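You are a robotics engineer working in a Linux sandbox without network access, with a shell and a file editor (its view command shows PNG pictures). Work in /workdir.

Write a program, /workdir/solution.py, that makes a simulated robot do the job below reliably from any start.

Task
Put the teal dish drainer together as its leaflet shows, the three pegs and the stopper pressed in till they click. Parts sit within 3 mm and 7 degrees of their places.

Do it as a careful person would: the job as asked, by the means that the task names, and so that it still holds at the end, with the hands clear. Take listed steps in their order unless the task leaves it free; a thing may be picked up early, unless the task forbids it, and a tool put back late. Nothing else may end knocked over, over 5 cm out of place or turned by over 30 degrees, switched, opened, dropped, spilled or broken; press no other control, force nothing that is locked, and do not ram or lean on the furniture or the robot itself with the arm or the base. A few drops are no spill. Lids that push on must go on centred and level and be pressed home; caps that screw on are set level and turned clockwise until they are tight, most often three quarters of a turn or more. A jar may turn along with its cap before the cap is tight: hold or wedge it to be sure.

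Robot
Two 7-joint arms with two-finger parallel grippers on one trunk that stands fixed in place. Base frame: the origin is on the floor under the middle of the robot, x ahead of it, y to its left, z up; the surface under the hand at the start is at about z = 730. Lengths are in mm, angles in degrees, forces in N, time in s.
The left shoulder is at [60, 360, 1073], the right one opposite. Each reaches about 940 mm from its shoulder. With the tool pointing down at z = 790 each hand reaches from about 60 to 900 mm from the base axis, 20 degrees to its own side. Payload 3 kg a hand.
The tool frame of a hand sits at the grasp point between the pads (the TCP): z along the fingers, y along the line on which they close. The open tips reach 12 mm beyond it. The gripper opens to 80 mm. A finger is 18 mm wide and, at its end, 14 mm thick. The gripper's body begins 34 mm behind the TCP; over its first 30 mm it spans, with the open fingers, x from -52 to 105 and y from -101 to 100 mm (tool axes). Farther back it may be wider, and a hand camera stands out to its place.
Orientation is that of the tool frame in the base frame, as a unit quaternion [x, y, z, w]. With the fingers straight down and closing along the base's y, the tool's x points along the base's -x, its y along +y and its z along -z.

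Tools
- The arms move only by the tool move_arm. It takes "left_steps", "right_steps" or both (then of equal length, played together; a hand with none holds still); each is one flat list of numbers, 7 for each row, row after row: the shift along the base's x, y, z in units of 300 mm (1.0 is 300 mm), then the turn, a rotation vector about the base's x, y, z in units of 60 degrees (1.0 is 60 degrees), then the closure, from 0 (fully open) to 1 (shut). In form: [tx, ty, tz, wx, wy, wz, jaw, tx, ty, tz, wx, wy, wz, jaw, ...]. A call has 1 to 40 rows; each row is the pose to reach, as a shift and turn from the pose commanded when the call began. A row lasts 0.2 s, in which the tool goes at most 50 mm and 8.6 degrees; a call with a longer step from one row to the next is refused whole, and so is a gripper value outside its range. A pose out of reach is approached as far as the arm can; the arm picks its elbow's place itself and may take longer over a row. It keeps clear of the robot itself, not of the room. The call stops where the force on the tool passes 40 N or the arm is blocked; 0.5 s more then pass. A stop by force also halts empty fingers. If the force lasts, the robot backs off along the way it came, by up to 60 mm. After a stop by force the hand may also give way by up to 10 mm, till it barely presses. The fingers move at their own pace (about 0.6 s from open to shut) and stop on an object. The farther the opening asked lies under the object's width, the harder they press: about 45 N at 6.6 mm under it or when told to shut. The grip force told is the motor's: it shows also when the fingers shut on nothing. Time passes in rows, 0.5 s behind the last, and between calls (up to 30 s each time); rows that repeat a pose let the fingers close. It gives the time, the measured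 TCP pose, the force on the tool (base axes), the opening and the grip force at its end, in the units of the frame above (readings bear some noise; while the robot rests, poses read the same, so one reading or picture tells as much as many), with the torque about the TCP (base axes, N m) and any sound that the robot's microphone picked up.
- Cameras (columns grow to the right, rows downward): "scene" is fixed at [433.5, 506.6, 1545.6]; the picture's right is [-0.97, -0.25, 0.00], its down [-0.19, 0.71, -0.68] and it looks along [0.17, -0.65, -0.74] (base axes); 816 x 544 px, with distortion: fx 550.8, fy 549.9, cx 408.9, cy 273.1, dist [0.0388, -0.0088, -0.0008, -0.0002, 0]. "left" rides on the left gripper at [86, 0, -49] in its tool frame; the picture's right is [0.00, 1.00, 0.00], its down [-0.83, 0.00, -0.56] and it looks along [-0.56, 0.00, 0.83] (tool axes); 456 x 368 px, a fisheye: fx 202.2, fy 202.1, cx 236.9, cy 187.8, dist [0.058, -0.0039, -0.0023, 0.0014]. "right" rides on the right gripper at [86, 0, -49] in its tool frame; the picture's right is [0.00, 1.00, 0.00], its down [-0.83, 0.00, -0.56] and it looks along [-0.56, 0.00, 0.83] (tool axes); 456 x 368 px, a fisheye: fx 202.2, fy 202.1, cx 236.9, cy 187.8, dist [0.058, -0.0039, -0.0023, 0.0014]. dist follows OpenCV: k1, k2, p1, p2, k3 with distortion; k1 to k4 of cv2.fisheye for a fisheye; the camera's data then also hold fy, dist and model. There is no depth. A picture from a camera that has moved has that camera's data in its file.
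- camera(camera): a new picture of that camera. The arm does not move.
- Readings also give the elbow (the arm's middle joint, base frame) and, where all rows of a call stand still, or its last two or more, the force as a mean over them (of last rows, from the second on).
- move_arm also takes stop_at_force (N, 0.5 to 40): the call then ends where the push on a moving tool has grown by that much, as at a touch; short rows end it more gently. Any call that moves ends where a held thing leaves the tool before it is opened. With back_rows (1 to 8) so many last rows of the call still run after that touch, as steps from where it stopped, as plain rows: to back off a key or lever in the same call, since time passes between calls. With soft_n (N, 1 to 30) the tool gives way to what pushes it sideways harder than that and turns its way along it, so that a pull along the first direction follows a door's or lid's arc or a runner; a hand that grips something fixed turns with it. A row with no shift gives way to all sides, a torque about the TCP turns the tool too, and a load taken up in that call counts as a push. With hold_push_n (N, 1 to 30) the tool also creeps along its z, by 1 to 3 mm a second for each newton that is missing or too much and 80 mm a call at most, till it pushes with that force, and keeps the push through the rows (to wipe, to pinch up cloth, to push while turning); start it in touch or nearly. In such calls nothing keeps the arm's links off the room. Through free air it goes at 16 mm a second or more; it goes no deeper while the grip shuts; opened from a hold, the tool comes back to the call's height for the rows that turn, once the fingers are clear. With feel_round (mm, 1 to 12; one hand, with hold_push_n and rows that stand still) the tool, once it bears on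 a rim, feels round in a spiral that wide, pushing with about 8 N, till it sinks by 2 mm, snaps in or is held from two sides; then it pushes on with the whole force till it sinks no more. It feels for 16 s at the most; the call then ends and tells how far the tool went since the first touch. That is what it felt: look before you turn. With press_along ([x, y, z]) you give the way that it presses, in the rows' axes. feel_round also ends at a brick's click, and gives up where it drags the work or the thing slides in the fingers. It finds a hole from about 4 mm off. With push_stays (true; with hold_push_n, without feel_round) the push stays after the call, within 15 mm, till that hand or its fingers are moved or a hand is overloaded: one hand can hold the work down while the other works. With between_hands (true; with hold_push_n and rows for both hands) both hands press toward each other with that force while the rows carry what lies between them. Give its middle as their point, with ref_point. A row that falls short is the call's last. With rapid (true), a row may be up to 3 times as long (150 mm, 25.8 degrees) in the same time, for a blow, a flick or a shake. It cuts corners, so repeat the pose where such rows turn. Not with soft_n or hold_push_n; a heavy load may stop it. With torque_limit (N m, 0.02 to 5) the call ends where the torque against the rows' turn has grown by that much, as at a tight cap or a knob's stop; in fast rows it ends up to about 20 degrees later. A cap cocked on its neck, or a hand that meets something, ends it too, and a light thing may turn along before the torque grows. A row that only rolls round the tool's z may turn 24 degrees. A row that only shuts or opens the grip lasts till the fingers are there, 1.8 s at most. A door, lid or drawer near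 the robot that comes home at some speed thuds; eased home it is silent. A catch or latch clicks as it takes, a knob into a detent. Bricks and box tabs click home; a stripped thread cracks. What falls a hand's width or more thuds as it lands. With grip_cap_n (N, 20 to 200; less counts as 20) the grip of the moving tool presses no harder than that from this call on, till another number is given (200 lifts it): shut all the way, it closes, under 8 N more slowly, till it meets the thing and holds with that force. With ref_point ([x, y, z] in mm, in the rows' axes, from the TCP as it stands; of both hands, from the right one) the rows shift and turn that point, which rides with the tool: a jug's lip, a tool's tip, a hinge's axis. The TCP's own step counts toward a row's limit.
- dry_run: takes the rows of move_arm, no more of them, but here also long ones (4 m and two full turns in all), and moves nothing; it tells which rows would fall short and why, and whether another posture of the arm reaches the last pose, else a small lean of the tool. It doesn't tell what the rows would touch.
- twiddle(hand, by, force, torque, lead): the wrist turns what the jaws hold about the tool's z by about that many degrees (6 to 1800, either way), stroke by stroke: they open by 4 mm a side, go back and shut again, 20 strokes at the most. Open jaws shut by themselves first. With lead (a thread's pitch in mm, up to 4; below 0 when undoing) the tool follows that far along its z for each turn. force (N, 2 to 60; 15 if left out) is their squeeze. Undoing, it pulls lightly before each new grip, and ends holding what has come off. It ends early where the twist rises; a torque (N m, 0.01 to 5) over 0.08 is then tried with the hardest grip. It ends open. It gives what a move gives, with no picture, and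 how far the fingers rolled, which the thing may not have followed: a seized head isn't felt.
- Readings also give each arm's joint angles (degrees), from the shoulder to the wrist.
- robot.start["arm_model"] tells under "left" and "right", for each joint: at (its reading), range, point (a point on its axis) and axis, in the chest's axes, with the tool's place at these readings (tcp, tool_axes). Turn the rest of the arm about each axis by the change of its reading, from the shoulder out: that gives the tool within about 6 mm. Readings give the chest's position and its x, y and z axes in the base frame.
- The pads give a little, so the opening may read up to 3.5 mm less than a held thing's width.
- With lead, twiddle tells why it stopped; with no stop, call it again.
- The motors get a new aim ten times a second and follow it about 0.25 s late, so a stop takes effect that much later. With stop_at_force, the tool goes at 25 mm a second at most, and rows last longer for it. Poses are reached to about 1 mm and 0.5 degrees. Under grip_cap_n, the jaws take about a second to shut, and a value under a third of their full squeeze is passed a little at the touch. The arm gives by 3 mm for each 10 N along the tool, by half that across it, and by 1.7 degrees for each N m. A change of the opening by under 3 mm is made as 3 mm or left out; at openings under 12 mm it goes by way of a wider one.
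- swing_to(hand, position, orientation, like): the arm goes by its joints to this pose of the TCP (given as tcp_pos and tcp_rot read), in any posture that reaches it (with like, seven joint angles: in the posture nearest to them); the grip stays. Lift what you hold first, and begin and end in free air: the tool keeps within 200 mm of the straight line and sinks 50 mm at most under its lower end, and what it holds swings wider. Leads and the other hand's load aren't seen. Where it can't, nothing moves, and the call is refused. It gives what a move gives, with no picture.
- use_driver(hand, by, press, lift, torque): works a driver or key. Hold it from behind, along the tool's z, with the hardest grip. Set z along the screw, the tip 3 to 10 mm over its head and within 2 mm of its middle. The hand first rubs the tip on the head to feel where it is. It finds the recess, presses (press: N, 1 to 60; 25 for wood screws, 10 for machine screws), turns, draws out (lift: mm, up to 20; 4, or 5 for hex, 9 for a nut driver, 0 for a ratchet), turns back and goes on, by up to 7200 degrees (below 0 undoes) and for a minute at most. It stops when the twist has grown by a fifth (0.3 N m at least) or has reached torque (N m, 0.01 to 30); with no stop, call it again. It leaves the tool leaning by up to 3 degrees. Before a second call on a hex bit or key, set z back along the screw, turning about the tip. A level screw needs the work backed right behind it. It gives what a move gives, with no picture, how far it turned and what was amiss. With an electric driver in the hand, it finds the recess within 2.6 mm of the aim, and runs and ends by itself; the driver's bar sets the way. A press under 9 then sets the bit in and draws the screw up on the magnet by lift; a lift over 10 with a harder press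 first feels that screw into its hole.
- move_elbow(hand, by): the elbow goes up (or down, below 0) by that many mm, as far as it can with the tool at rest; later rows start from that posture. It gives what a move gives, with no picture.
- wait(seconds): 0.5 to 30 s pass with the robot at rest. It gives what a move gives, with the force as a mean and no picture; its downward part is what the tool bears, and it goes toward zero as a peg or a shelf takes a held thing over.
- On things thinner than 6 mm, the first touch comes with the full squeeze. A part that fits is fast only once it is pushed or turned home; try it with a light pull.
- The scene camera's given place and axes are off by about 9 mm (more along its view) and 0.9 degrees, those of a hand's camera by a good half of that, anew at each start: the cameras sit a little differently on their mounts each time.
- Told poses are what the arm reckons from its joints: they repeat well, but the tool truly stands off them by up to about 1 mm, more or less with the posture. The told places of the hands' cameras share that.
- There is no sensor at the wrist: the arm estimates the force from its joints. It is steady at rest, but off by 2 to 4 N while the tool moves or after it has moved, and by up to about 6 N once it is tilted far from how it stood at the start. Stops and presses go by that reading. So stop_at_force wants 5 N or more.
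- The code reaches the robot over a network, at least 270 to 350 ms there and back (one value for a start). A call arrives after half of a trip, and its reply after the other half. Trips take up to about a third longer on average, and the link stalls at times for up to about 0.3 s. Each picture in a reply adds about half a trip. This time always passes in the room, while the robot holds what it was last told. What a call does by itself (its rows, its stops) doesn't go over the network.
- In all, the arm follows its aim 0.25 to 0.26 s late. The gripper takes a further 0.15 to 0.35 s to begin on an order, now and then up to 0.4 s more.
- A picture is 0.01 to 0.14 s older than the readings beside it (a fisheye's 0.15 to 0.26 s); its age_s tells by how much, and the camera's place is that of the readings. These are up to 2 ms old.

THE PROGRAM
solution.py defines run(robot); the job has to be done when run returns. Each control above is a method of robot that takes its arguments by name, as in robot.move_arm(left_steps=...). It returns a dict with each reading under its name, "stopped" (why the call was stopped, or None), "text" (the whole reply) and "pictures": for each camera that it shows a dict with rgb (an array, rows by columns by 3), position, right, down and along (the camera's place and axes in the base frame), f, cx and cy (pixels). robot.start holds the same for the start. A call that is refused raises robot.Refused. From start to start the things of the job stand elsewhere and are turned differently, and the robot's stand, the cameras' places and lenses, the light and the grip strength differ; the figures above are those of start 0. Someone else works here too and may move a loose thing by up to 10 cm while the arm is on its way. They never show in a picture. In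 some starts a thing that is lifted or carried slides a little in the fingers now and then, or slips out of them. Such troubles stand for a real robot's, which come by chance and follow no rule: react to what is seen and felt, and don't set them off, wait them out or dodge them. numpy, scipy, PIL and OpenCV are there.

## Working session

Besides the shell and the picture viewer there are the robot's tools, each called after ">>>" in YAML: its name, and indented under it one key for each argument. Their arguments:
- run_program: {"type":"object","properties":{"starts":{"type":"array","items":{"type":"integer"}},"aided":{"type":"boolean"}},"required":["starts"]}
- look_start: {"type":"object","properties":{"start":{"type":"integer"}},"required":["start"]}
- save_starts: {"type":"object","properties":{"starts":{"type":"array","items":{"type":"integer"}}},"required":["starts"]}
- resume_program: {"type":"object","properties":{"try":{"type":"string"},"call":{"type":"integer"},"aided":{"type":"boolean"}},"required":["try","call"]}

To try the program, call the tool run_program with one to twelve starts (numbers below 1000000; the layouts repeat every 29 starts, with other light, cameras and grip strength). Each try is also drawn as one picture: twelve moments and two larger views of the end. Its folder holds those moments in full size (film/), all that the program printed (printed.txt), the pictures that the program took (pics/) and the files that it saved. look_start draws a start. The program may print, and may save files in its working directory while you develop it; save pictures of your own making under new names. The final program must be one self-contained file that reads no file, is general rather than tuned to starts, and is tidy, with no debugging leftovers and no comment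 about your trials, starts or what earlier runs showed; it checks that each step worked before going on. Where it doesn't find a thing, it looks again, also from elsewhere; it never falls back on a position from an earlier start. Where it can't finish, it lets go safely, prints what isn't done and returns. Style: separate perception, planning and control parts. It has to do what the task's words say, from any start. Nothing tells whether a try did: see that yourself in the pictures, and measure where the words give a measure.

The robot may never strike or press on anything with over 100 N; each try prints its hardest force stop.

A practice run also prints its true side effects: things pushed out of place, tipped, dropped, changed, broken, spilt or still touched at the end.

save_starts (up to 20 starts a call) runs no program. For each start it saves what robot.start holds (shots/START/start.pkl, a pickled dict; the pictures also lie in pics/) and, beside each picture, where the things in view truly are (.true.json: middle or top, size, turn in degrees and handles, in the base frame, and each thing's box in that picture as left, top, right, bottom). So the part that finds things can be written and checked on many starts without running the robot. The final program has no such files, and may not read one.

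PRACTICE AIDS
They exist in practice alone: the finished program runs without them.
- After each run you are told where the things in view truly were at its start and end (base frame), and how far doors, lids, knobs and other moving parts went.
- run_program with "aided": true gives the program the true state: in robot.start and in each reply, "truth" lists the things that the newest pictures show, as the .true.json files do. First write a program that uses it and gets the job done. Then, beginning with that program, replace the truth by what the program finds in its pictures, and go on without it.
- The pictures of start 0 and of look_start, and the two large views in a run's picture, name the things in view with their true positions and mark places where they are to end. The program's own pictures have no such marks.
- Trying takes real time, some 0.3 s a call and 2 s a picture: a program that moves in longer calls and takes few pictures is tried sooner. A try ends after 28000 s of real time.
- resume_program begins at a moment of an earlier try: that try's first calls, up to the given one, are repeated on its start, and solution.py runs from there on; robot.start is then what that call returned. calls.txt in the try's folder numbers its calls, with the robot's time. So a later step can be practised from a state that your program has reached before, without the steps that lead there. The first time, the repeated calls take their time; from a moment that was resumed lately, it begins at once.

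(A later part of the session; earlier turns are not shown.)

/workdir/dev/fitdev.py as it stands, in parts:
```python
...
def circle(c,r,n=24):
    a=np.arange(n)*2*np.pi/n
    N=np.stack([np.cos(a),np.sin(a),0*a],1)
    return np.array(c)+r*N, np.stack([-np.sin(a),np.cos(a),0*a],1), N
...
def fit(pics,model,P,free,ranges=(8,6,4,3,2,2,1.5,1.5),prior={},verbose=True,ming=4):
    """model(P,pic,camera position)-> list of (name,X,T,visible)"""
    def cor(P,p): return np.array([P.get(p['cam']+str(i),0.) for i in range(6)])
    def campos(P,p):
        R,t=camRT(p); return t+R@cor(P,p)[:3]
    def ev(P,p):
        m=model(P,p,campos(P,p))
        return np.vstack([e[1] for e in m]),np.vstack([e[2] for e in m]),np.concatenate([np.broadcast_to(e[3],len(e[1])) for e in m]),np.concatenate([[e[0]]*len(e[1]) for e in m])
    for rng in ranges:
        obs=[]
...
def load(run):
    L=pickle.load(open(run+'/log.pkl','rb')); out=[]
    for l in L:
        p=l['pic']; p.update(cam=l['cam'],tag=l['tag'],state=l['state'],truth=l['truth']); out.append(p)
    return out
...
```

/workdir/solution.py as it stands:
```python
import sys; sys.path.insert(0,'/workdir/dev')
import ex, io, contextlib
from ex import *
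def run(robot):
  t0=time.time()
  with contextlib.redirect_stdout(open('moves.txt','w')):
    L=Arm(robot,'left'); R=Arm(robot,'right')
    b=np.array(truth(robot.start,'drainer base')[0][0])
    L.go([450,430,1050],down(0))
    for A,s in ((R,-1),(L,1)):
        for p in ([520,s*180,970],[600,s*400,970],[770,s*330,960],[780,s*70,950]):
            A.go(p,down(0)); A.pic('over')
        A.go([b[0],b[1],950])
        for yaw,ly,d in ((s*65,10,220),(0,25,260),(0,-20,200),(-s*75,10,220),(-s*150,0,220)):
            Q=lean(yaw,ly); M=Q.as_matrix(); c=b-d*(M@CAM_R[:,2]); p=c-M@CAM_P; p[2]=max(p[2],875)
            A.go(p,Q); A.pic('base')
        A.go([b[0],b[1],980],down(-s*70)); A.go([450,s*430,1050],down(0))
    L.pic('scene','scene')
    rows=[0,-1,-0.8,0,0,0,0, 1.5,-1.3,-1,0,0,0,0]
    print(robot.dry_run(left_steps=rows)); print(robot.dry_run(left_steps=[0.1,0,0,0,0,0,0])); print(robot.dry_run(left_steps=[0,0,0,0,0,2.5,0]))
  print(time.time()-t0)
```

View /workdir/v/b.png

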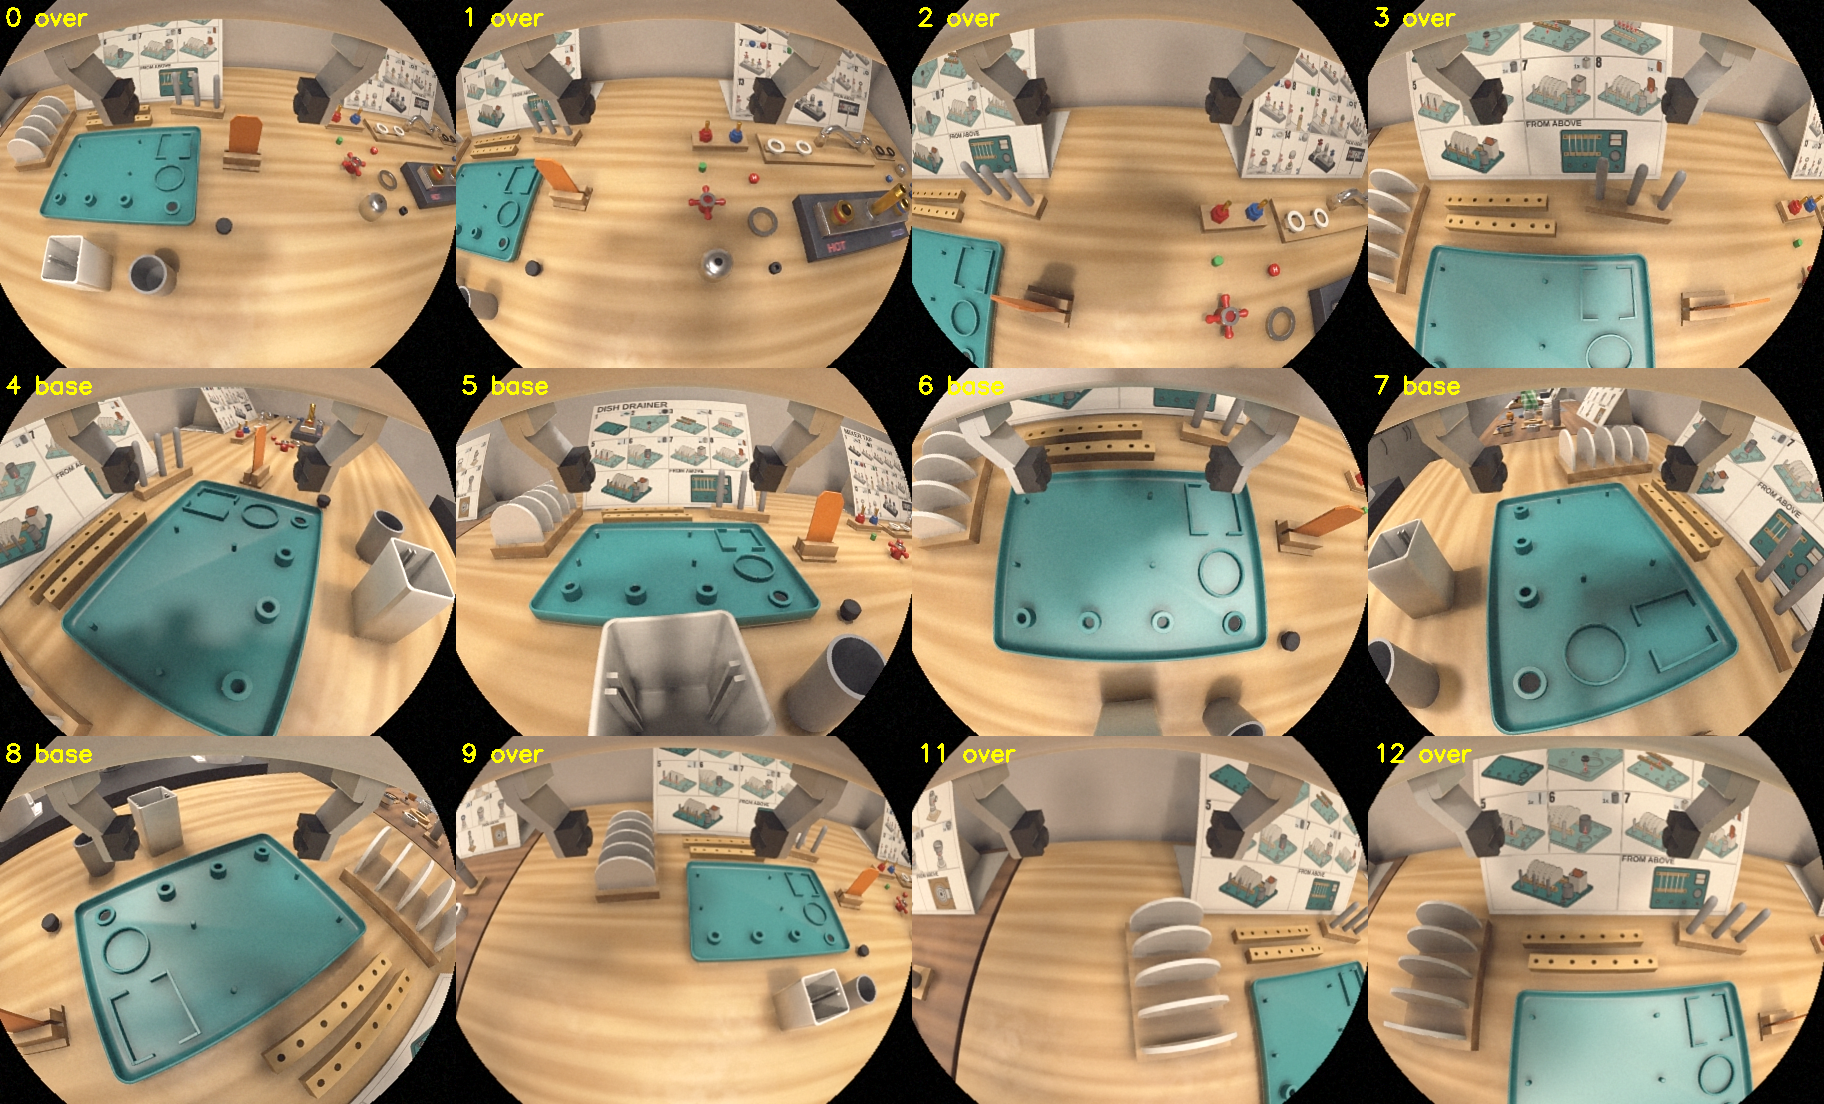

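```bash
cd /workdir; mkdir -p src
cat > src/a_head.py <<'E'
"""Assembles the teal dish drainer in the order of its leaflet.

The file has five parts: geometry, the models of the kit and the hand, perception (pictures to poses),
planning (poses to grasps and routes), and control (moves, and the job itself).
Lengths are in mm and poses are 4 x 4 matrices in the robot's base frame, unless a name says otherwise.
"""
import itertools
from dataclasses import dataclass, field
from functools import cached_property

import cv2
import numpy as np
from scipy import ndimage
from scipy.spatial import ConvexHull
from scipy.spatial.transform import Rotation


# ======================================================================================================
# Geometry
# ======================================================================================================

UP = np.array([0.0, 0.0, 1.0])


def unit(vectors):
    vectors = np.asarray(vectors, float)
    return vectors / (np.linalg.norm(vectors, axis=-1, keepdims=True) + 1e-12)


def frame(position=(0, 0, 0), axes=np.eye(3)):
    pose = np.eye(4)
    pose[:3, :3], pose[:3, 3] = axes, position
    return pose


def shift(x=0.0, y=0.0, z=0.0):
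    return frame((x, y, z))


def turn(axis, degrees):
    """A turn about 'x', 'y', 'z' or a given direction."""
    axis = np.eye(3)["xyz".index(axis)] if isinstance(axis, str) else unit(axis)
    return frame(axes=cv2.Rodrigues(axis * np.radians(degrees))[0])


def level(x, y, z, yaw=0.0):
    return shift(x, y, z) @ turn("z", yaw)


def nudge(delta):
    """The pose for a small change: a shift, then a rotation vector in radians."""
    return frame(delta[:3], cv2.Rodrigues(np.array(delta[3:], float))[0])


def inverse(pose):
    return frame(-pose[:3, :3].T @ pose[:3, 3], pose[:3, :3].T)


def carry(pose, points):
    return np.asarray(points, float) @ pose[:3, :3].T + pose[:3, 3]


def yaw_of(pose):
    return np.degrees(np.arctan2(pose[1, 0], pose[0, 0]))


def tilt_of(pose):
    return np.degrees(np.arccos(np.clip(pose[2, 2], -1, 1)))


def wrap(degrees, period=360):
    return (degrees + period / 2) % period - period / 2


def rotation_between(start, goal):
    """The rotation vector, in degrees about the base's axes, that turns one pose into the other."""
    return Rotation.from_matrix(goal[:3, :3] @ start[:3, :3].T).as_rotvec(degrees=True)


def gap(a, b):
    return float(np.linalg.norm(a[:3, 3] - b[:3, 3]))


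def grid(*axes):
    return np.stack(np.meshgrid(*axes, indexing="ij"), -1).reshape(-1, len(axes))


def box(xs, ys, zs):
    return grid(xs, ys, zs).astype(float)


def ring(radius, z, centre=(0, 0), count=32):
    angles = np.arange(count) * 2 * np.pi / count
    return np.column_stack([centre[0] + radius * np.cos(angles), centre[1] + radius * np.sin(angles),
                            np.full(count, float(z))])


def lathe(profile, centre=(0, 0), count=32):
    """Corners of a solid of revolution, from (radius, z) pairs."""
    return np.vstack([ring(radius, z, centre, count) for radius, z in profile])


def rounded_rectangle(half_x, half_y, radius, z):
    angles = np.radians(np.arange(0, 360, 90)[:, None] + np.linspace(0, 90, 5)).ravel()
    signs = np.repeat([[1, 1], [-1, 1], [-1, -1], [1, -1]], 5, axis=0)
    xy = signs * [half_x - radius, half_y - radius] + radius * np.column_stack([np.cos(angles), np.sin(angles)])
    return np.column_stack([xy, np.full(len(xy), float(z))])


def plate(half_outline, thickness):
    """Corners of an upright plate, from the (x, z) outline of its right half."""
    return np.array([(side * x, face * thickness / 2, z)
                     for x, z in half_outline for side in (-1, 1) for face in (-1, 1)])


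def along_line(corners, spacing):
    """Evenly spread points on a polyline, with the index of the stretch that each lies on."""
    ends = np.concatenate([[0], np.cumsum(np.linalg.norm(np.diff(corners, axis=0), axis=1))])
    count = max(1, round(ends[-1] / spacing))
    at = (np.arange(count) + 0.5) * ends[-1] / count
    points = np.column_stack([np.interp(at, ends, corners[:, k]) for k in range(3)])
    return points, np.searchsorted(ends, at) - 1


class Solid:
    """A convex solid."""

    def __init__(self, corners):
        self.hull = ConvexHull(corners)
        self.corners = self.hull.points[self.hull.vertices]
        self.planes = np.unique(self.hull.equations.round(5), axis=0)
        self.middle = (self.corners.min(0) + self.corners.max(0)) / 2
        self.radius = np.linalg.norm(self.corners - self.middle, axis=1).max()

    def edges(self):
        """Each edge as its two ends and the normals of the faces that meet there."""
        normals = self.hull.equations[:, :3]
        for face, (corners, neighbours) in enumerate(zip(self.hull.simplices, self.hull.neighbors)):
            for k, other in enumerate(neighbours):
                if other > face and normals[face] @ normals[other] < 0.99999:
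                    start, end = self.hull.points[np.delete(corners, k)]
                    yield start, end, normals[face], normals[other]

    def skin(self, spacing):
        """Points all over the surface."""
        points = [self.corners]
        for a, b, c in self.hull.points[self.hull.simplices]:
            count = int(np.linalg.norm([b - a, c - a, c - b], axis=1).max() / spacing * 2) + 2
            share = grid(*[np.linspace(0, 1, count)] * 2)
            points.append(a + share[share.sum(1) < 1.001] @ np.array([b - a, c - a]))
        points = np.vstack(points)
        points = points[np.argsort(-np.abs(points - self.middle).sum(1))]
        return points[np.unique(np.round(points / spacing), axis=0, return_index=True)[1]]

    def hides(self, eye, points, grow):
        """Which of the points lie in or behind the solid, grown by a margin, as seen from the eye."""
        rays = points - eye
        nearest = np.clip(rays @ (self.middle - eye) / (rays * rays).sum(1), 0, 1)
        close = np.linalg.norm(eye + nearest[:, None] * rays - self.middle, axis=1) < self.radius + 2 * abs(grow)
        if close.any():
            outside = self.planes[:, :3] @ eye + self.planes[:, 3] - grow
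            rate = rays[close] @ self.planes[:, :3].T + 1e-9
            share = -outside / rate
            close[close] = np.where(rate < 0, share, 0).max(1) < np.where(rate > 0, share, 1).min(1).clip(max=1)
        return close


class Shape:
    """A rigid thing as convex solids, with samples of the edges that a camera can pick out.

    A sample is a row of point, tangent, the normals of the two faces that meet there, and a flag
    for creases; an edge that is no crease shows only where it forms the outline.
    """

    def __init__(self, spacing=4.0):
        self.spacing = spacing
        self.solids = []
        self.samples = np.zeros((0, 13))

    def solid(self, corners, edges=True):
        self.solids.append(Solid(corners))
        owed = 0.0
        for start, end, first, second in self.solids[-1].edges() if edges else ():
            crease = first @ second < 0.8
            length = np.linalg.norm(end - start)
            if crease and length < self.spacing:
                owed += length
                if owed < self.spacing:
                    continue
                owed -= self.spacing
            self._add(along_line(np.array([start, end]), self.spacing)[0], unit(end - start), first, second, crease)
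        return self

    def mark(self, corners, wall=0, spacing=None, closed=True):
        """A level edge, counterclockwise. It shows from above (wall 0), or only where the wall that
        belongs to it is seen: one that faces outward (1) or inward (-1)."""
        corners = np.vstack([corners, corners[:1]]) if closed else np.array(corners, float)
        points, stretch = along_line(corners, spacing or self.spacing)
        tangents = unit(np.diff(corners, axis=0))[stretch]
        facing = unit(wall * np.cross(tangents, UP) - 0.08 * UP) if wall else UP
        self._add(points, tangents, facing, facing, True)
        return self

    def _add(self, points, tangents, first, second, crease):
        columns = [np.broadcast_to(column, points.shape) for column in (points, tangents, first, second)]
        self.samples = np.vstack([self.samples, np.column_stack(columns + [np.full(len(points), crease)])])

    @cached_property
    def corners(self):
        return np.vstack([solid.corners for solid in self.solids])

    @cached_property
    def skin(self):
        return np.vstack([solid.skin(2.0) for solid in self.solids])

    @cached_property
    def coarse_skin(self):
        return np.vstack([solid.skin(6.0) for solid in self.solids])

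    def hides(self, eye, points, grow):
        hidden = np.zeros(len(points), bool)
        for solid in self.solids:
            hidden |= solid.hides(eye, points, grow)
        return hidden

    def shown(self, eye):
        """The edge samples that can be seen from the eye."""
        sight = unit(eye - self.samples[:, :3])
        first, second = (sight * self.samples[:, 6:9]).sum(1), (sight * self.samples[:, 9:12]).sum(1)
        outline = (first > 0) != (second > 0)
        samples = self.samples[outline | ((self.samples[:, 12] > 0) & (np.minimum(first, second) > 0.06))]
        lifted = samples[:, :3] + 0.4 * unit(samples[:, 6:9] + samples[:, 9:12])
        return samples[~self.hides(eye, lifted, -0.1)]


E
cat > src/b_models.py <<'E'
# ======================================================================================================
# Models of the kit and the hand. A part's frame lies in the middle of its underside, z up.
# ======================================================================================================

FLOOR = 7.5
RAIL_HEIGHT = 18.0
RAIL_HOLES = (-76, -58, -29, 0, 29, 58, 76)
RAIL_PLACES = ((-52, 72), (-52, -8))
SOCKETS = ((-112, -66), (-40, -66), (32, -66))
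SOCKET_TOP = 20.7
DRAIN, DRAIN_TOP = (112, -74), 12.9
POT_PLACE, CUP_PLACE, FENCE_TOP = (100, -18), (100, 58), 14.4
PINS = tuple((x + end, y) for x, y in RAIL_PLACES for end in (RAIL_HOLES[0], RAIL_HOLES[-1]))


def base_outline():
    return Shape(8).mark(rounded_rectangle(147.7, 102.8, 13.3, 20.1), wall=-1)


def base_shape():
    shape = base_outline().solid(box((-148, 148), (-103, 103), (0, FLOOR - 0.5)), edges=False)
    for side in (-1, 1):
        shape.solid(box((side * 144, side * 147), (-92, 92), (0, 19.5)), edges=False)
        shape.solid(box((-137, 137), (side * 99, side * 102), (0, 19.5)), edges=False)
    for centre, bore, radius, top in [(at, 5.5, 10.7, SOCKET_TOP) for at in SOCKETS] + [(DRAIN, 8.6, 13.1, DRAIN_TOP)]:
        shape.solid(lathe([(radius - 0.6, FLOOR), (radius - 0.6, top - 0.5)], centre, 12), edges=False)
        shape.mark(ring(bore, top, centre), wall=-1 if centre == DRAIN else 0, spacing=2.2)
        shape.mark(ring(radius, top, centre), wall=1, spacing=3).mark(ring(radius, FLOOR, centre), wall=1, spacing=3)
    for z in (FLOOR, FENCE_TOP):
        shape.mark(ring(24.1, z, POT_PLACE), wall=-1, spacing=5).mark(ring(26.5, z, POT_PLACE), wall=1, spacing=5)
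    for half, wall in ((30.1, -1), (32.8, 1)):
        for side in (-1, 1):
            fence = side * np.array([(13, -half), (half, -half), (half, half), (13, half)]) + CUP_PLACE
            shape.mark(np.column_stack([fence, np.full(4, FLOOR)]), wall=wall, spacing=5, closed=False)
    for pin in PINS:
        shape.solid(lathe([(2.2, FLOOR), (2.2, 17)], pin, 8), edges=False)
        shape.mark(ring(2.7, FLOOR, pin), wall=1, spacing=1.7)
    return shape


def rail_shape():
    shape = Shape(6).solid(box((-86, 86), (-10, 10), (0, RAIL_HEIGHT)))
    for x in RAIL_HOLES:
        shape.mark(ring(3.4, RAIL_HEIGHT, (x, 0)), spacing=1.8)
    return shape


def divider_shape():
    arc = [(52 * np.cos(a), 35 + 48 * np.sin(a)) for a in np.linspace(0, np.pi / 2, 13)]
    shape = Shape(4).solid(plate([(52, 15)] + arc, 6))
    for x in (-40, 40):
        shape.solid(lathe([(2, 0), (3, 1.5), (3, 15)], (x, 0), 12))
    return shape


def peg_shape():
    dome = [(7 * np.cos(a), 88 + 7 * np.sin(a)) for a in np.radians([0, 25, 50, 75])]
    return Shape(3).solid(lathe([(7, 14)] + dome, count=24)).solid(lathe([(5, 0), (5, 14)], count=24))


def stopper_shape():
    return Shape(2).solid(lathe([(12, 7), (12, 18)])).solid(lathe([(8, 0), (8, 7)]))


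def pot_shape():
    return Shape(3).solid(lathe([(23, 0), (23, 60)], count=48)).mark(ring(20.5, 60), spacing=3)


def cup_shape():
    walls = np.vstack([rounded_rectangle(29, 29, 5, z) for z in (0, 85)])
    return Shape(4).solid(walls).mark(rounded_rectangle(26.5, 26.5, 2.5, 85))


def partition_shape():
    return Shape(3).solid(plate([(22, 0), (25, 5), (25, 88), (15, 100)], 3))


def block_shape(half_x, half_y, height):
    return Shape(6).solid(box((-half_x, half_x), (-half_y, half_y), (0, height)))


def leaflet_shape():
    """The leaflet on its stand; its foot runs along x, and it leans back toward y."""
    return Shape(12).solid([(x, y, z) for x in (-210, 210) for y, z in ((0, 0), (193, 265), (193, 0))])


def hand_solids(opening):
    """Corners, in the tool frame, of the two fingers' solids and of the rest of the hand."""
    fingers = []
    for side in (-1, 1):
        def across(near, far):
            return side * (opening / 2 + near), side * (opening / 2 + far)
        fingers.append(box((-9, 9), across(0, 14), (-7, 11.5)))
        fingers.append(np.vstack([box((-9, 9), across(7, 14), (-7,)), box((-10.5, 10.5), across(11, 25.5), (-21, -36))]))
    rest = [np.vstack([box((-19, 19), (-97, 97), (-34,)), box((-23, 23), (-101, 101), (-42,)),
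                       box((-31, 31), (-101, 101), (-112,))]),
            box((-53, -20), (-17, 17), (-83, -44)),
            np.array([(x, y, -z) for x, z in ((100, 48), (115, 69), (94, 84), (74, 61)) for y in (-17, 17)]),
            np.vstack([box((85,), (-6, 6), (-66, -79)), box((25,), (-6, 6), (-88, -101))]),
            lathe([(47, -104), (47, -260)], count=12),
            box((-40, 40), (-96, 96), (-162, -112))]
    return fingers, rest


def hand_shape(opening):
    shape = Shape()
    for corners in itertools.chain(*hand_solids(opening)):
        shape.solid(corners, edges=False)
    return shape


BASE, BASE_OUTLINE, LEAFLET = base_shape(), base_outline(), leaflet_shape()


E
cat > src/c_vision.py <<'E'
# ======================================================================================================
# Perception: cameras, and fitting a shape's edges to pictures
# ======================================================================================================

LENS_CIRCLE = np.radians(60)
EDGE_NOISE = 0.7
WEAKEST_EDGE = 0.025


class Estimate:
    """A pose, with how far it may be off along and about its own axes (mm and degrees)."""

    def __init__(self, pose, shifts=(0, 0, 0), turns=(0, 0, 0)):
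        self.pose = pose.copy()
        self.spread = np.concatenate([np.broadcast_to(shifts, 3), np.radians(np.broadcast_to(turns, 3))]) + 1e-7
        self.moved = np.zeros(6)

    def move(self, delta):
        self.pose = self.pose @ nudge(delta)
        self.moved += delta


class View:
    """A picture from a hand's camera. Its true place is the told one, corrected by the camera's mount
    and by the slack of the arm's own reckoning."""

    def __init__(self, picture, mount, hands):
        self.picture, self.mount, self.hands = picture, mount, hands
        axes = np.column_stack([picture[name] for name in ("right", "down", "along")])
        self.told = frame(picture["position"], Rotation.from_matrix(axes).as_matrix())
        self.slack = Estimate(np.eye(4))
        self.rgb = cv2.GaussianBlur(picture["rgb"].astype(np.float32), (0, 0), 0.7)

    @property
    def pose(self):
        return self.told @ self.mount.pose @ self.slack.pose

    @property
    def eye(self):
        return self.pose[:3, 3]

    def pixels(self, local):
        """Where points, given in the camera's frame, appear."""
        data = self.picture
        off_axis = np.hypot(local[..., 0], local[..., 1]) + 1e-9
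        angle = np.arctan2(off_axis, local[..., 2])
        scale = angle * np.polyval([*data["dist"][::-1], 1], angle ** 2) / off_axis
        return local[..., :2] * scale[..., None] * [data["f"], data["fy"]] + [data["cx"], data["cy"]]

    def project(self, points):
        return self.pixels(carry(inverse(self.pose), points))

    def sees(self, points, blockers=(), hand_margin=1.5):
        """Which points are in the picture and hidden neither by a hand nor by a (shape, pose) blocker."""
        local = carry(inverse(self.pose), points)
        at = self.pixels(local)
        height, width = self.rgb.shape[:2]
        seen = (unit(local)[:, 2] > np.cos(LENS_CIRCLE)) & (at > 3).all(1) & (at < [width - 4, height - 4]).all(1)
        for things, grow in ((self.hands, hand_margin), (blockers, 0.7)):
            for shape, pose in things:
                back = inverse(pose)
                seen[seen] = ~shape.hides(carry(back, self.eye), carry(back, points[seen]), grow)
        return seen

    @cached_property
    def teal(self):
        red, green, blue = np.moveaxis(self.rgb, -1, 0)
        return np.clip((np.minimum(green, blue * 1.2) - red) / (green + 15) * 5 + 0.5, 0, 1)

    @cached_property
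    def slopes(self):
        """Products of the colour's slopes along rows and columns, relative to the brightness."""
        smooth = cv2.GaussianBlur(self.rgb, (0, 0), 0.8)
        scale = 8 * (cv2.GaussianBlur(smooth, (0, 0), 3).mean(2, keepdims=True) + 20)
        dx, dy = cv2.Sobel(smooth, -1, 1, 0) / scale, cv2.Sobel(smooth, -1, 0, 1) / scale
        return np.dstack([(dx * dx).sum(2), 2 * (dx * dy).sum(2), (dy * dy).sum(2)])


def look_up(image, at, method=cv2.INTER_LINEAR):
    """The image's values at an array of pixel places (rows by columns by 2)."""
    return cv2.remap(image, at.astype(np.float32), None, method, borderMode=cv2.BORDER_REPLICATE)


class Sighting:
    """One shape in one view. Its pose is `place`, in the frame `carrier` if a hand holds it."""

    def __init__(self, view, shape, place, blockers=(), carrier=np.eye(4), hand_margin=1.5):
        self.view, self.shape, self.place = view, shape, place
        self.blockers, self.carrier, self.hand_margin = blockers, carrier, hand_margin
        self.select()

    @property
    def to_camera(self):
        return inverse(self.view.pose) @ self.carrier @ self.place.pose

    def select(self):
        pose = self.carrier @ self.place.pose
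        samples = self.shape.shown(carry(inverse(pose), self.view.eye))
        samples = samples[self.view.sees(carry(pose, samples[:, :3]), self.blockers, self.hand_margin)]
        self.points, self.tangents = samples[:, :3], samples[:, 3:6]

    def project(self):
        """The samples' pixels and edge normals, and how the pixels move with the camera and the shape."""
        relative = self.to_camera
        local = carry(relative, self.points)
        at = self.view.pixels(local)
        slope = (self.view.pixels(local[:, None] + 0.01 * np.eye(3)) - at[:, None]).transpose(0, 2, 1) / 0.01
        own_slope = slope @ relative[:3, :3]
        tangent = unit(np.einsum("nik,nk->ni", own_slope, self.tangents))
        by_camera = -np.concatenate([slope, np.cross(local[:, None], slope)], 2)
        by_shape = np.concatenate([own_slope, np.cross(self.points[:, None], own_slope)], 2)
        return at, tangent[:, ::-1] * [1, -1], by_camera, by_shape

    def match(self, reach, layer="rgb"):
        """Finds, within `reach` pixels across each sample, the edge that the picture shows."""
        at, self.normals = self.project()[:2]
        steps = np.arange(-reach - 1, reach + 1.01, 0.5)
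        line = at[:, None] + steps[:, None] * self.normals[:, None]
        aside = self.normals[:, None, ::-1] * [0.7, -0.7]
        image = getattr(self.view, layer)
        colour = sum(look_up(image, line + k * aside, cv2.INTER_CUBIC) for k in (-1, 0, 1)) / 3
        if layer == "rgb":
            rise = np.linalg.norm(colour[:, 2:] - colour[:, :-2], axis=2) / (colour.mean((1, 2)) + 20)[:, None]
        else:
            rise = np.abs(colour[:, 2:] - colour[:, :-2])
        before, here, after, steps = rise[:, :-2], rise[:, 1:-1], rise[:, 2:], steps[2:-2]
        merit = here * (here >= after) * (here > before) * np.exp(-(steps / reach) ** 2)
        best = np.arange(len(at)), merit.argmax(1)
        bend = np.minimum(before[best] - 2 * here[best] + after[best], -1e-9)
        self.offsets = steps[best[1]] + 0.25 * np.clip((before[best] - after[best]) / bend, -1, 1)
        self.found = at + self.offsets[:, None] * self.normals
        strength = here[best] * (merit[best] > 0)
        self.weights = np.clip(strength / WEAKEST_EDGE - 1, 0, 3) / 3


def fit(sightings, reaches=(3, 2, 1.5), layer="rgb"):
    """Moves the shapes, mounts and slacks, each within its spread, till the edges lie on the pictures'."""
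    unknowns = list({id(e): e for s in sightings for e in (s.place, s.view.mount, s.view.slack)}.values())
    span = {id(e): slice(6 * k, 6 * k + 6) for k, e in enumerate(unknowns)}
    spread = np.concatenate([e.spread for e in unknowns])
    for reach in reaches:
        for sighting in sightings:
            sighting.select()
        active = [s for s in sightings if len(s.points)]
        for sighting in active:
            sighting.match(reach, layer)
        for tolerance in (0.5 * reach, 0.3 * reach, 0.3 * reach):
            normal = np.eye(len(spread))
            pull = -np.concatenate([e.moved for e in unknowns]) / spread
            for s in active:
                at, _, by_camera, by_shape = s.project()
                miss = ((s.found - at) * s.normals).sum(1)
                weight = s.weights / (1 + (miss / tolerance) ** 2) / max(EDGE_NOISE, tolerance) ** 2
                columns = np.r_[span[id(s.place)], span[id(s.view.mount)], span[id(s.view.slack)]]
                rows = np.einsum("ni,nik->nk", s.normals, np.concatenate([by_shape, by_camera, by_camera], 2))
                rows = rows * spread[columns]
                normal[np.ix_(columns, columns)] += rows.T @ (rows * weight[:, None])
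                pull[columns] += rows.T @ (weight * miss)
            delta = np.linalg.solve(normal, pull) * spread
            for estimate in unknowns:
                estimate.move(delta[span[id(estimate)]])
    return support(sightings)


def support(sightings):
    """The share of the shapes' edges that the pictures bear out."""
    shares = []
    for sighting in sightings:
        if len(sighting.points):
            sighting.match(2.5)
            shares.append(np.sqrt(sighting.weights) * np.exp(-(sighting.offsets / 1.0) ** 2))
    shares = np.concatenate(shares + [np.zeros(8)])
    return float(shares.mean())


def search(sightings, deltas):
    """Moves the sightings' common shape by the one of the small changes that brings most edges to bear."""
    merit = np.zeros(len(deltas))
    total = sum(len(s.points) for s in sightings)
    for sighting in sightings:
        if len(sighting.points):
            every = slice(None, None, max(1, total // 500))
            at, normals, _, by_shape = (array[every] for array in sighting.project())
            moved = at[:, None] + (by_shape @ deltas.T).transpose(0, 2, 1)
            slopes = look_up(sighting.view.slopes, moved)
            across = np.column_stack([normals[:, 0] ** 2, normals.prod(1), normals[:, 1] ** 2])
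            across = np.einsum("ndk,nk->nd", slopes, across)
            strength = np.sqrt(np.maximum(2 * across - slopes[..., 0] - slopes[..., 2], 0))
            merit += (strength / (strength + 0.06)).sum(0) * every.step
    sightings[0].place.move(deltas[merit.argmax()])
    return merit.max() / (total + 8)


def changes(**ranges):
    """All combinations of small changes; each of x, y, z, rx, ry, rz is given as (limit, step)."""
    axes = []
    for name in ("x", "y", "z", "rx", "ry", "rz"):
        limit, step = ranges.get(name, (0, 1))
        values = np.arange(-(limit // step), limit // step + 1) * step
        axes.append(np.radians(values) if name[0] == "r" else values)
    return grid(*axes)


E
cat > build.py <<'E'
import glob,sys
txt=''.join(open(f).read() for f in sorted(glob.glob('/workdir/src/*.py')))
open('/workdir/dev/drainer.py','w').write(txt.rstrip()+'\n')
if 'final' in sys.argv: open('/workdir/solution.py','w').write(txt.rstrip()+'\n')
E
cat > dev/tools.py <<'E'
import sys,pickle,time; sys.path.insert(0,'/workdir/dev')
from drainer import *
np.set_printoptions(precision=2,suppress=True,linewidth=160)
def toolpose(st,h): return frame(st[h+'_tcp_pos'],Rotation.from_quat(st[h+'_tcp_rot']).as_matrix())
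def survey(run):
    L=pickle.load(open(run+'/log.pkl','rb')); M={h:Estimate(np.eye(4),5,.6) for h in('left','right')}; V=[]; th={}
    for l in L:
        for t in l['truth'] or []: th[(t['name'],tuple(t['centre']))]=t
        if l['cam']=='scene': continue
        h=l['cam']; v=View(l['pic'],M[h],[(hand_shape(l['state'][h+'_grip_width']),toolpose(l['state'],h))]); v.tag=l['tag']; v.side=h; V.append(v)
    return V,M,list(th.values())
def tpose(t): return level(t['centre'][0],t['centre'][1],t['foot_top_z'][0],t['yaw'])
def show(view,sightings=(),sc=3,crop=True,pad=30):
    im=view.picture['rgb'][:,:,::-1].astype(float); im=(255*(im/np.percentile(im,99.8)).clip(0,1)**.8).astype(np.uint8)
    im=cv2.resize(im,None,fx=sc,fy=sc,interpolation=cv2.INTER_CUBIC); Q=[]
    for s in sightings:
        s.select()
        if not len(s.points): continue
        s.match(2.5); q=(s.project()[0]+.5)*sc-.5; Q.append(q)
        for u,w,o in zip(q,s.weights,s.offsets): cv2.circle(im,(int(u[0]*8),int(u[1]*8)),8,(0,255,0) if w>.1 and abs(o)<.8 else (0,0,255),-1,cv2.LINE_AA,3)
    if crop and Q:
        q=np.vstack(Q); a=np.maximum(q.min(0)-pad,0).astype(int); b=(q.max(0)+pad).astype(int); im=im[a[1]:b[1],a[0]:b[0]]
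    return im[::-1,::-1].copy()
def tile(ims,W=1600):
    rows=[];cur=[];x=0
    for im in ims:
        if x+im.shape[1]>W and cur: rows.append(cur);cur=[];x=0
        cur.append(im[:,:W]);x+=im.shape[1]
    rows.append(cur); out=[]
    for r in rows:
        h=max(i.shape[0] for i in r); o=np.zeros((h,W,3),np.uint8); x=0
        for i in r: o[:i.shape[0],x:x+i.shape[1]]=i; x+=i.shape[1]
        out.append(o)
    return np.vstack(out)
E
cat > /tmp/t1.py <<'E'
from tools import *
for s in range(100,110):
    V,M,T=survey(f'runs/008_start{s}'); t0=time.time()
    tb=[t for t in T if t['name']=='drainer base'][0]; p=tpose(tb)@level(6,-5,0,2)
    B=Estimate(p,(20,20,2),(.05,.05,10))
    S=[Sighting(v,BASE_OUTLINE,B,hand_margin=8) for v in V]
    fit(S,(20,12,8,4),'teal')
    for v in V: v.slack=Estimate(np.eye(4),.3,.05)
    S=[Sighting(v,BASE,B) for v in V]
    sup=fit(S,(3,2,1.5,1.5))
    f=lambda e:np.r_[e.moved[:3],np.degrees(e.moved[3:])]
    print(s,round(sup,2),B.pose[:3,3]-tpose(tb)[:3,3],round(wrap(yaw_of(B.pose)-tb['yaw']),2),f(M['left']),f(M['right']),np.std([f(v.slack) for v in V],0),round(time.time()-t0,1))
    pickle.dump((B.pose,{h:M[h].pose for h in M},[v.slack.pose for v in V]),open(f'/tmp/cal{s}.pkl','wb'))
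E
python3 build.py; export PYTHONPATH=dev OMP_NUM_THREADS=1 OPENBLAS_NUM_THREADS=1; time python3 /tmp/t1.py
```

```text
Traceback (most recent call last):
  File "/tmp/t1.py", line 1, in <module>
    from tools import *
  File "/workdir/dev/tools.py", line 2, in <module>
    from drainer import *
  File "/workdir/dev/drainer.py", line 11, in <module>
    import cv2
ModuleNotFoundError: No module named 'cv2'

real	0m0.050s
user	0m0.044s
sys	0m0.004s
```

```bash
cd /workdir && ls && wc -l src/*.py dev/*.py && cat build.py
```

```text
build.py
dev
pics
runs
shots
solution.py
src
start0
v
  235 src/a_head.py
  114 src/b_models.py
  203 src/c_vision.py
   33 dev/cam.py
  550 dev/drainer.py
   44 dev/ex.py
   87 dev/fitdev.py
   44 dev/gbase.py
   14 dev/sheet.py
   34 dev/tools.py
 1358 total
import glob,sys
txt=''.join(open(f).read() for f in sorted(glob.glob('/workdir/src/*.py')))
open('/workdir/dev/drainer.py','w').write(txt.rstrip()+'\n')
if 'final' in sys.argv: open('/workdir/solution.py','w').write(txt.rstrip()+'\n')
```

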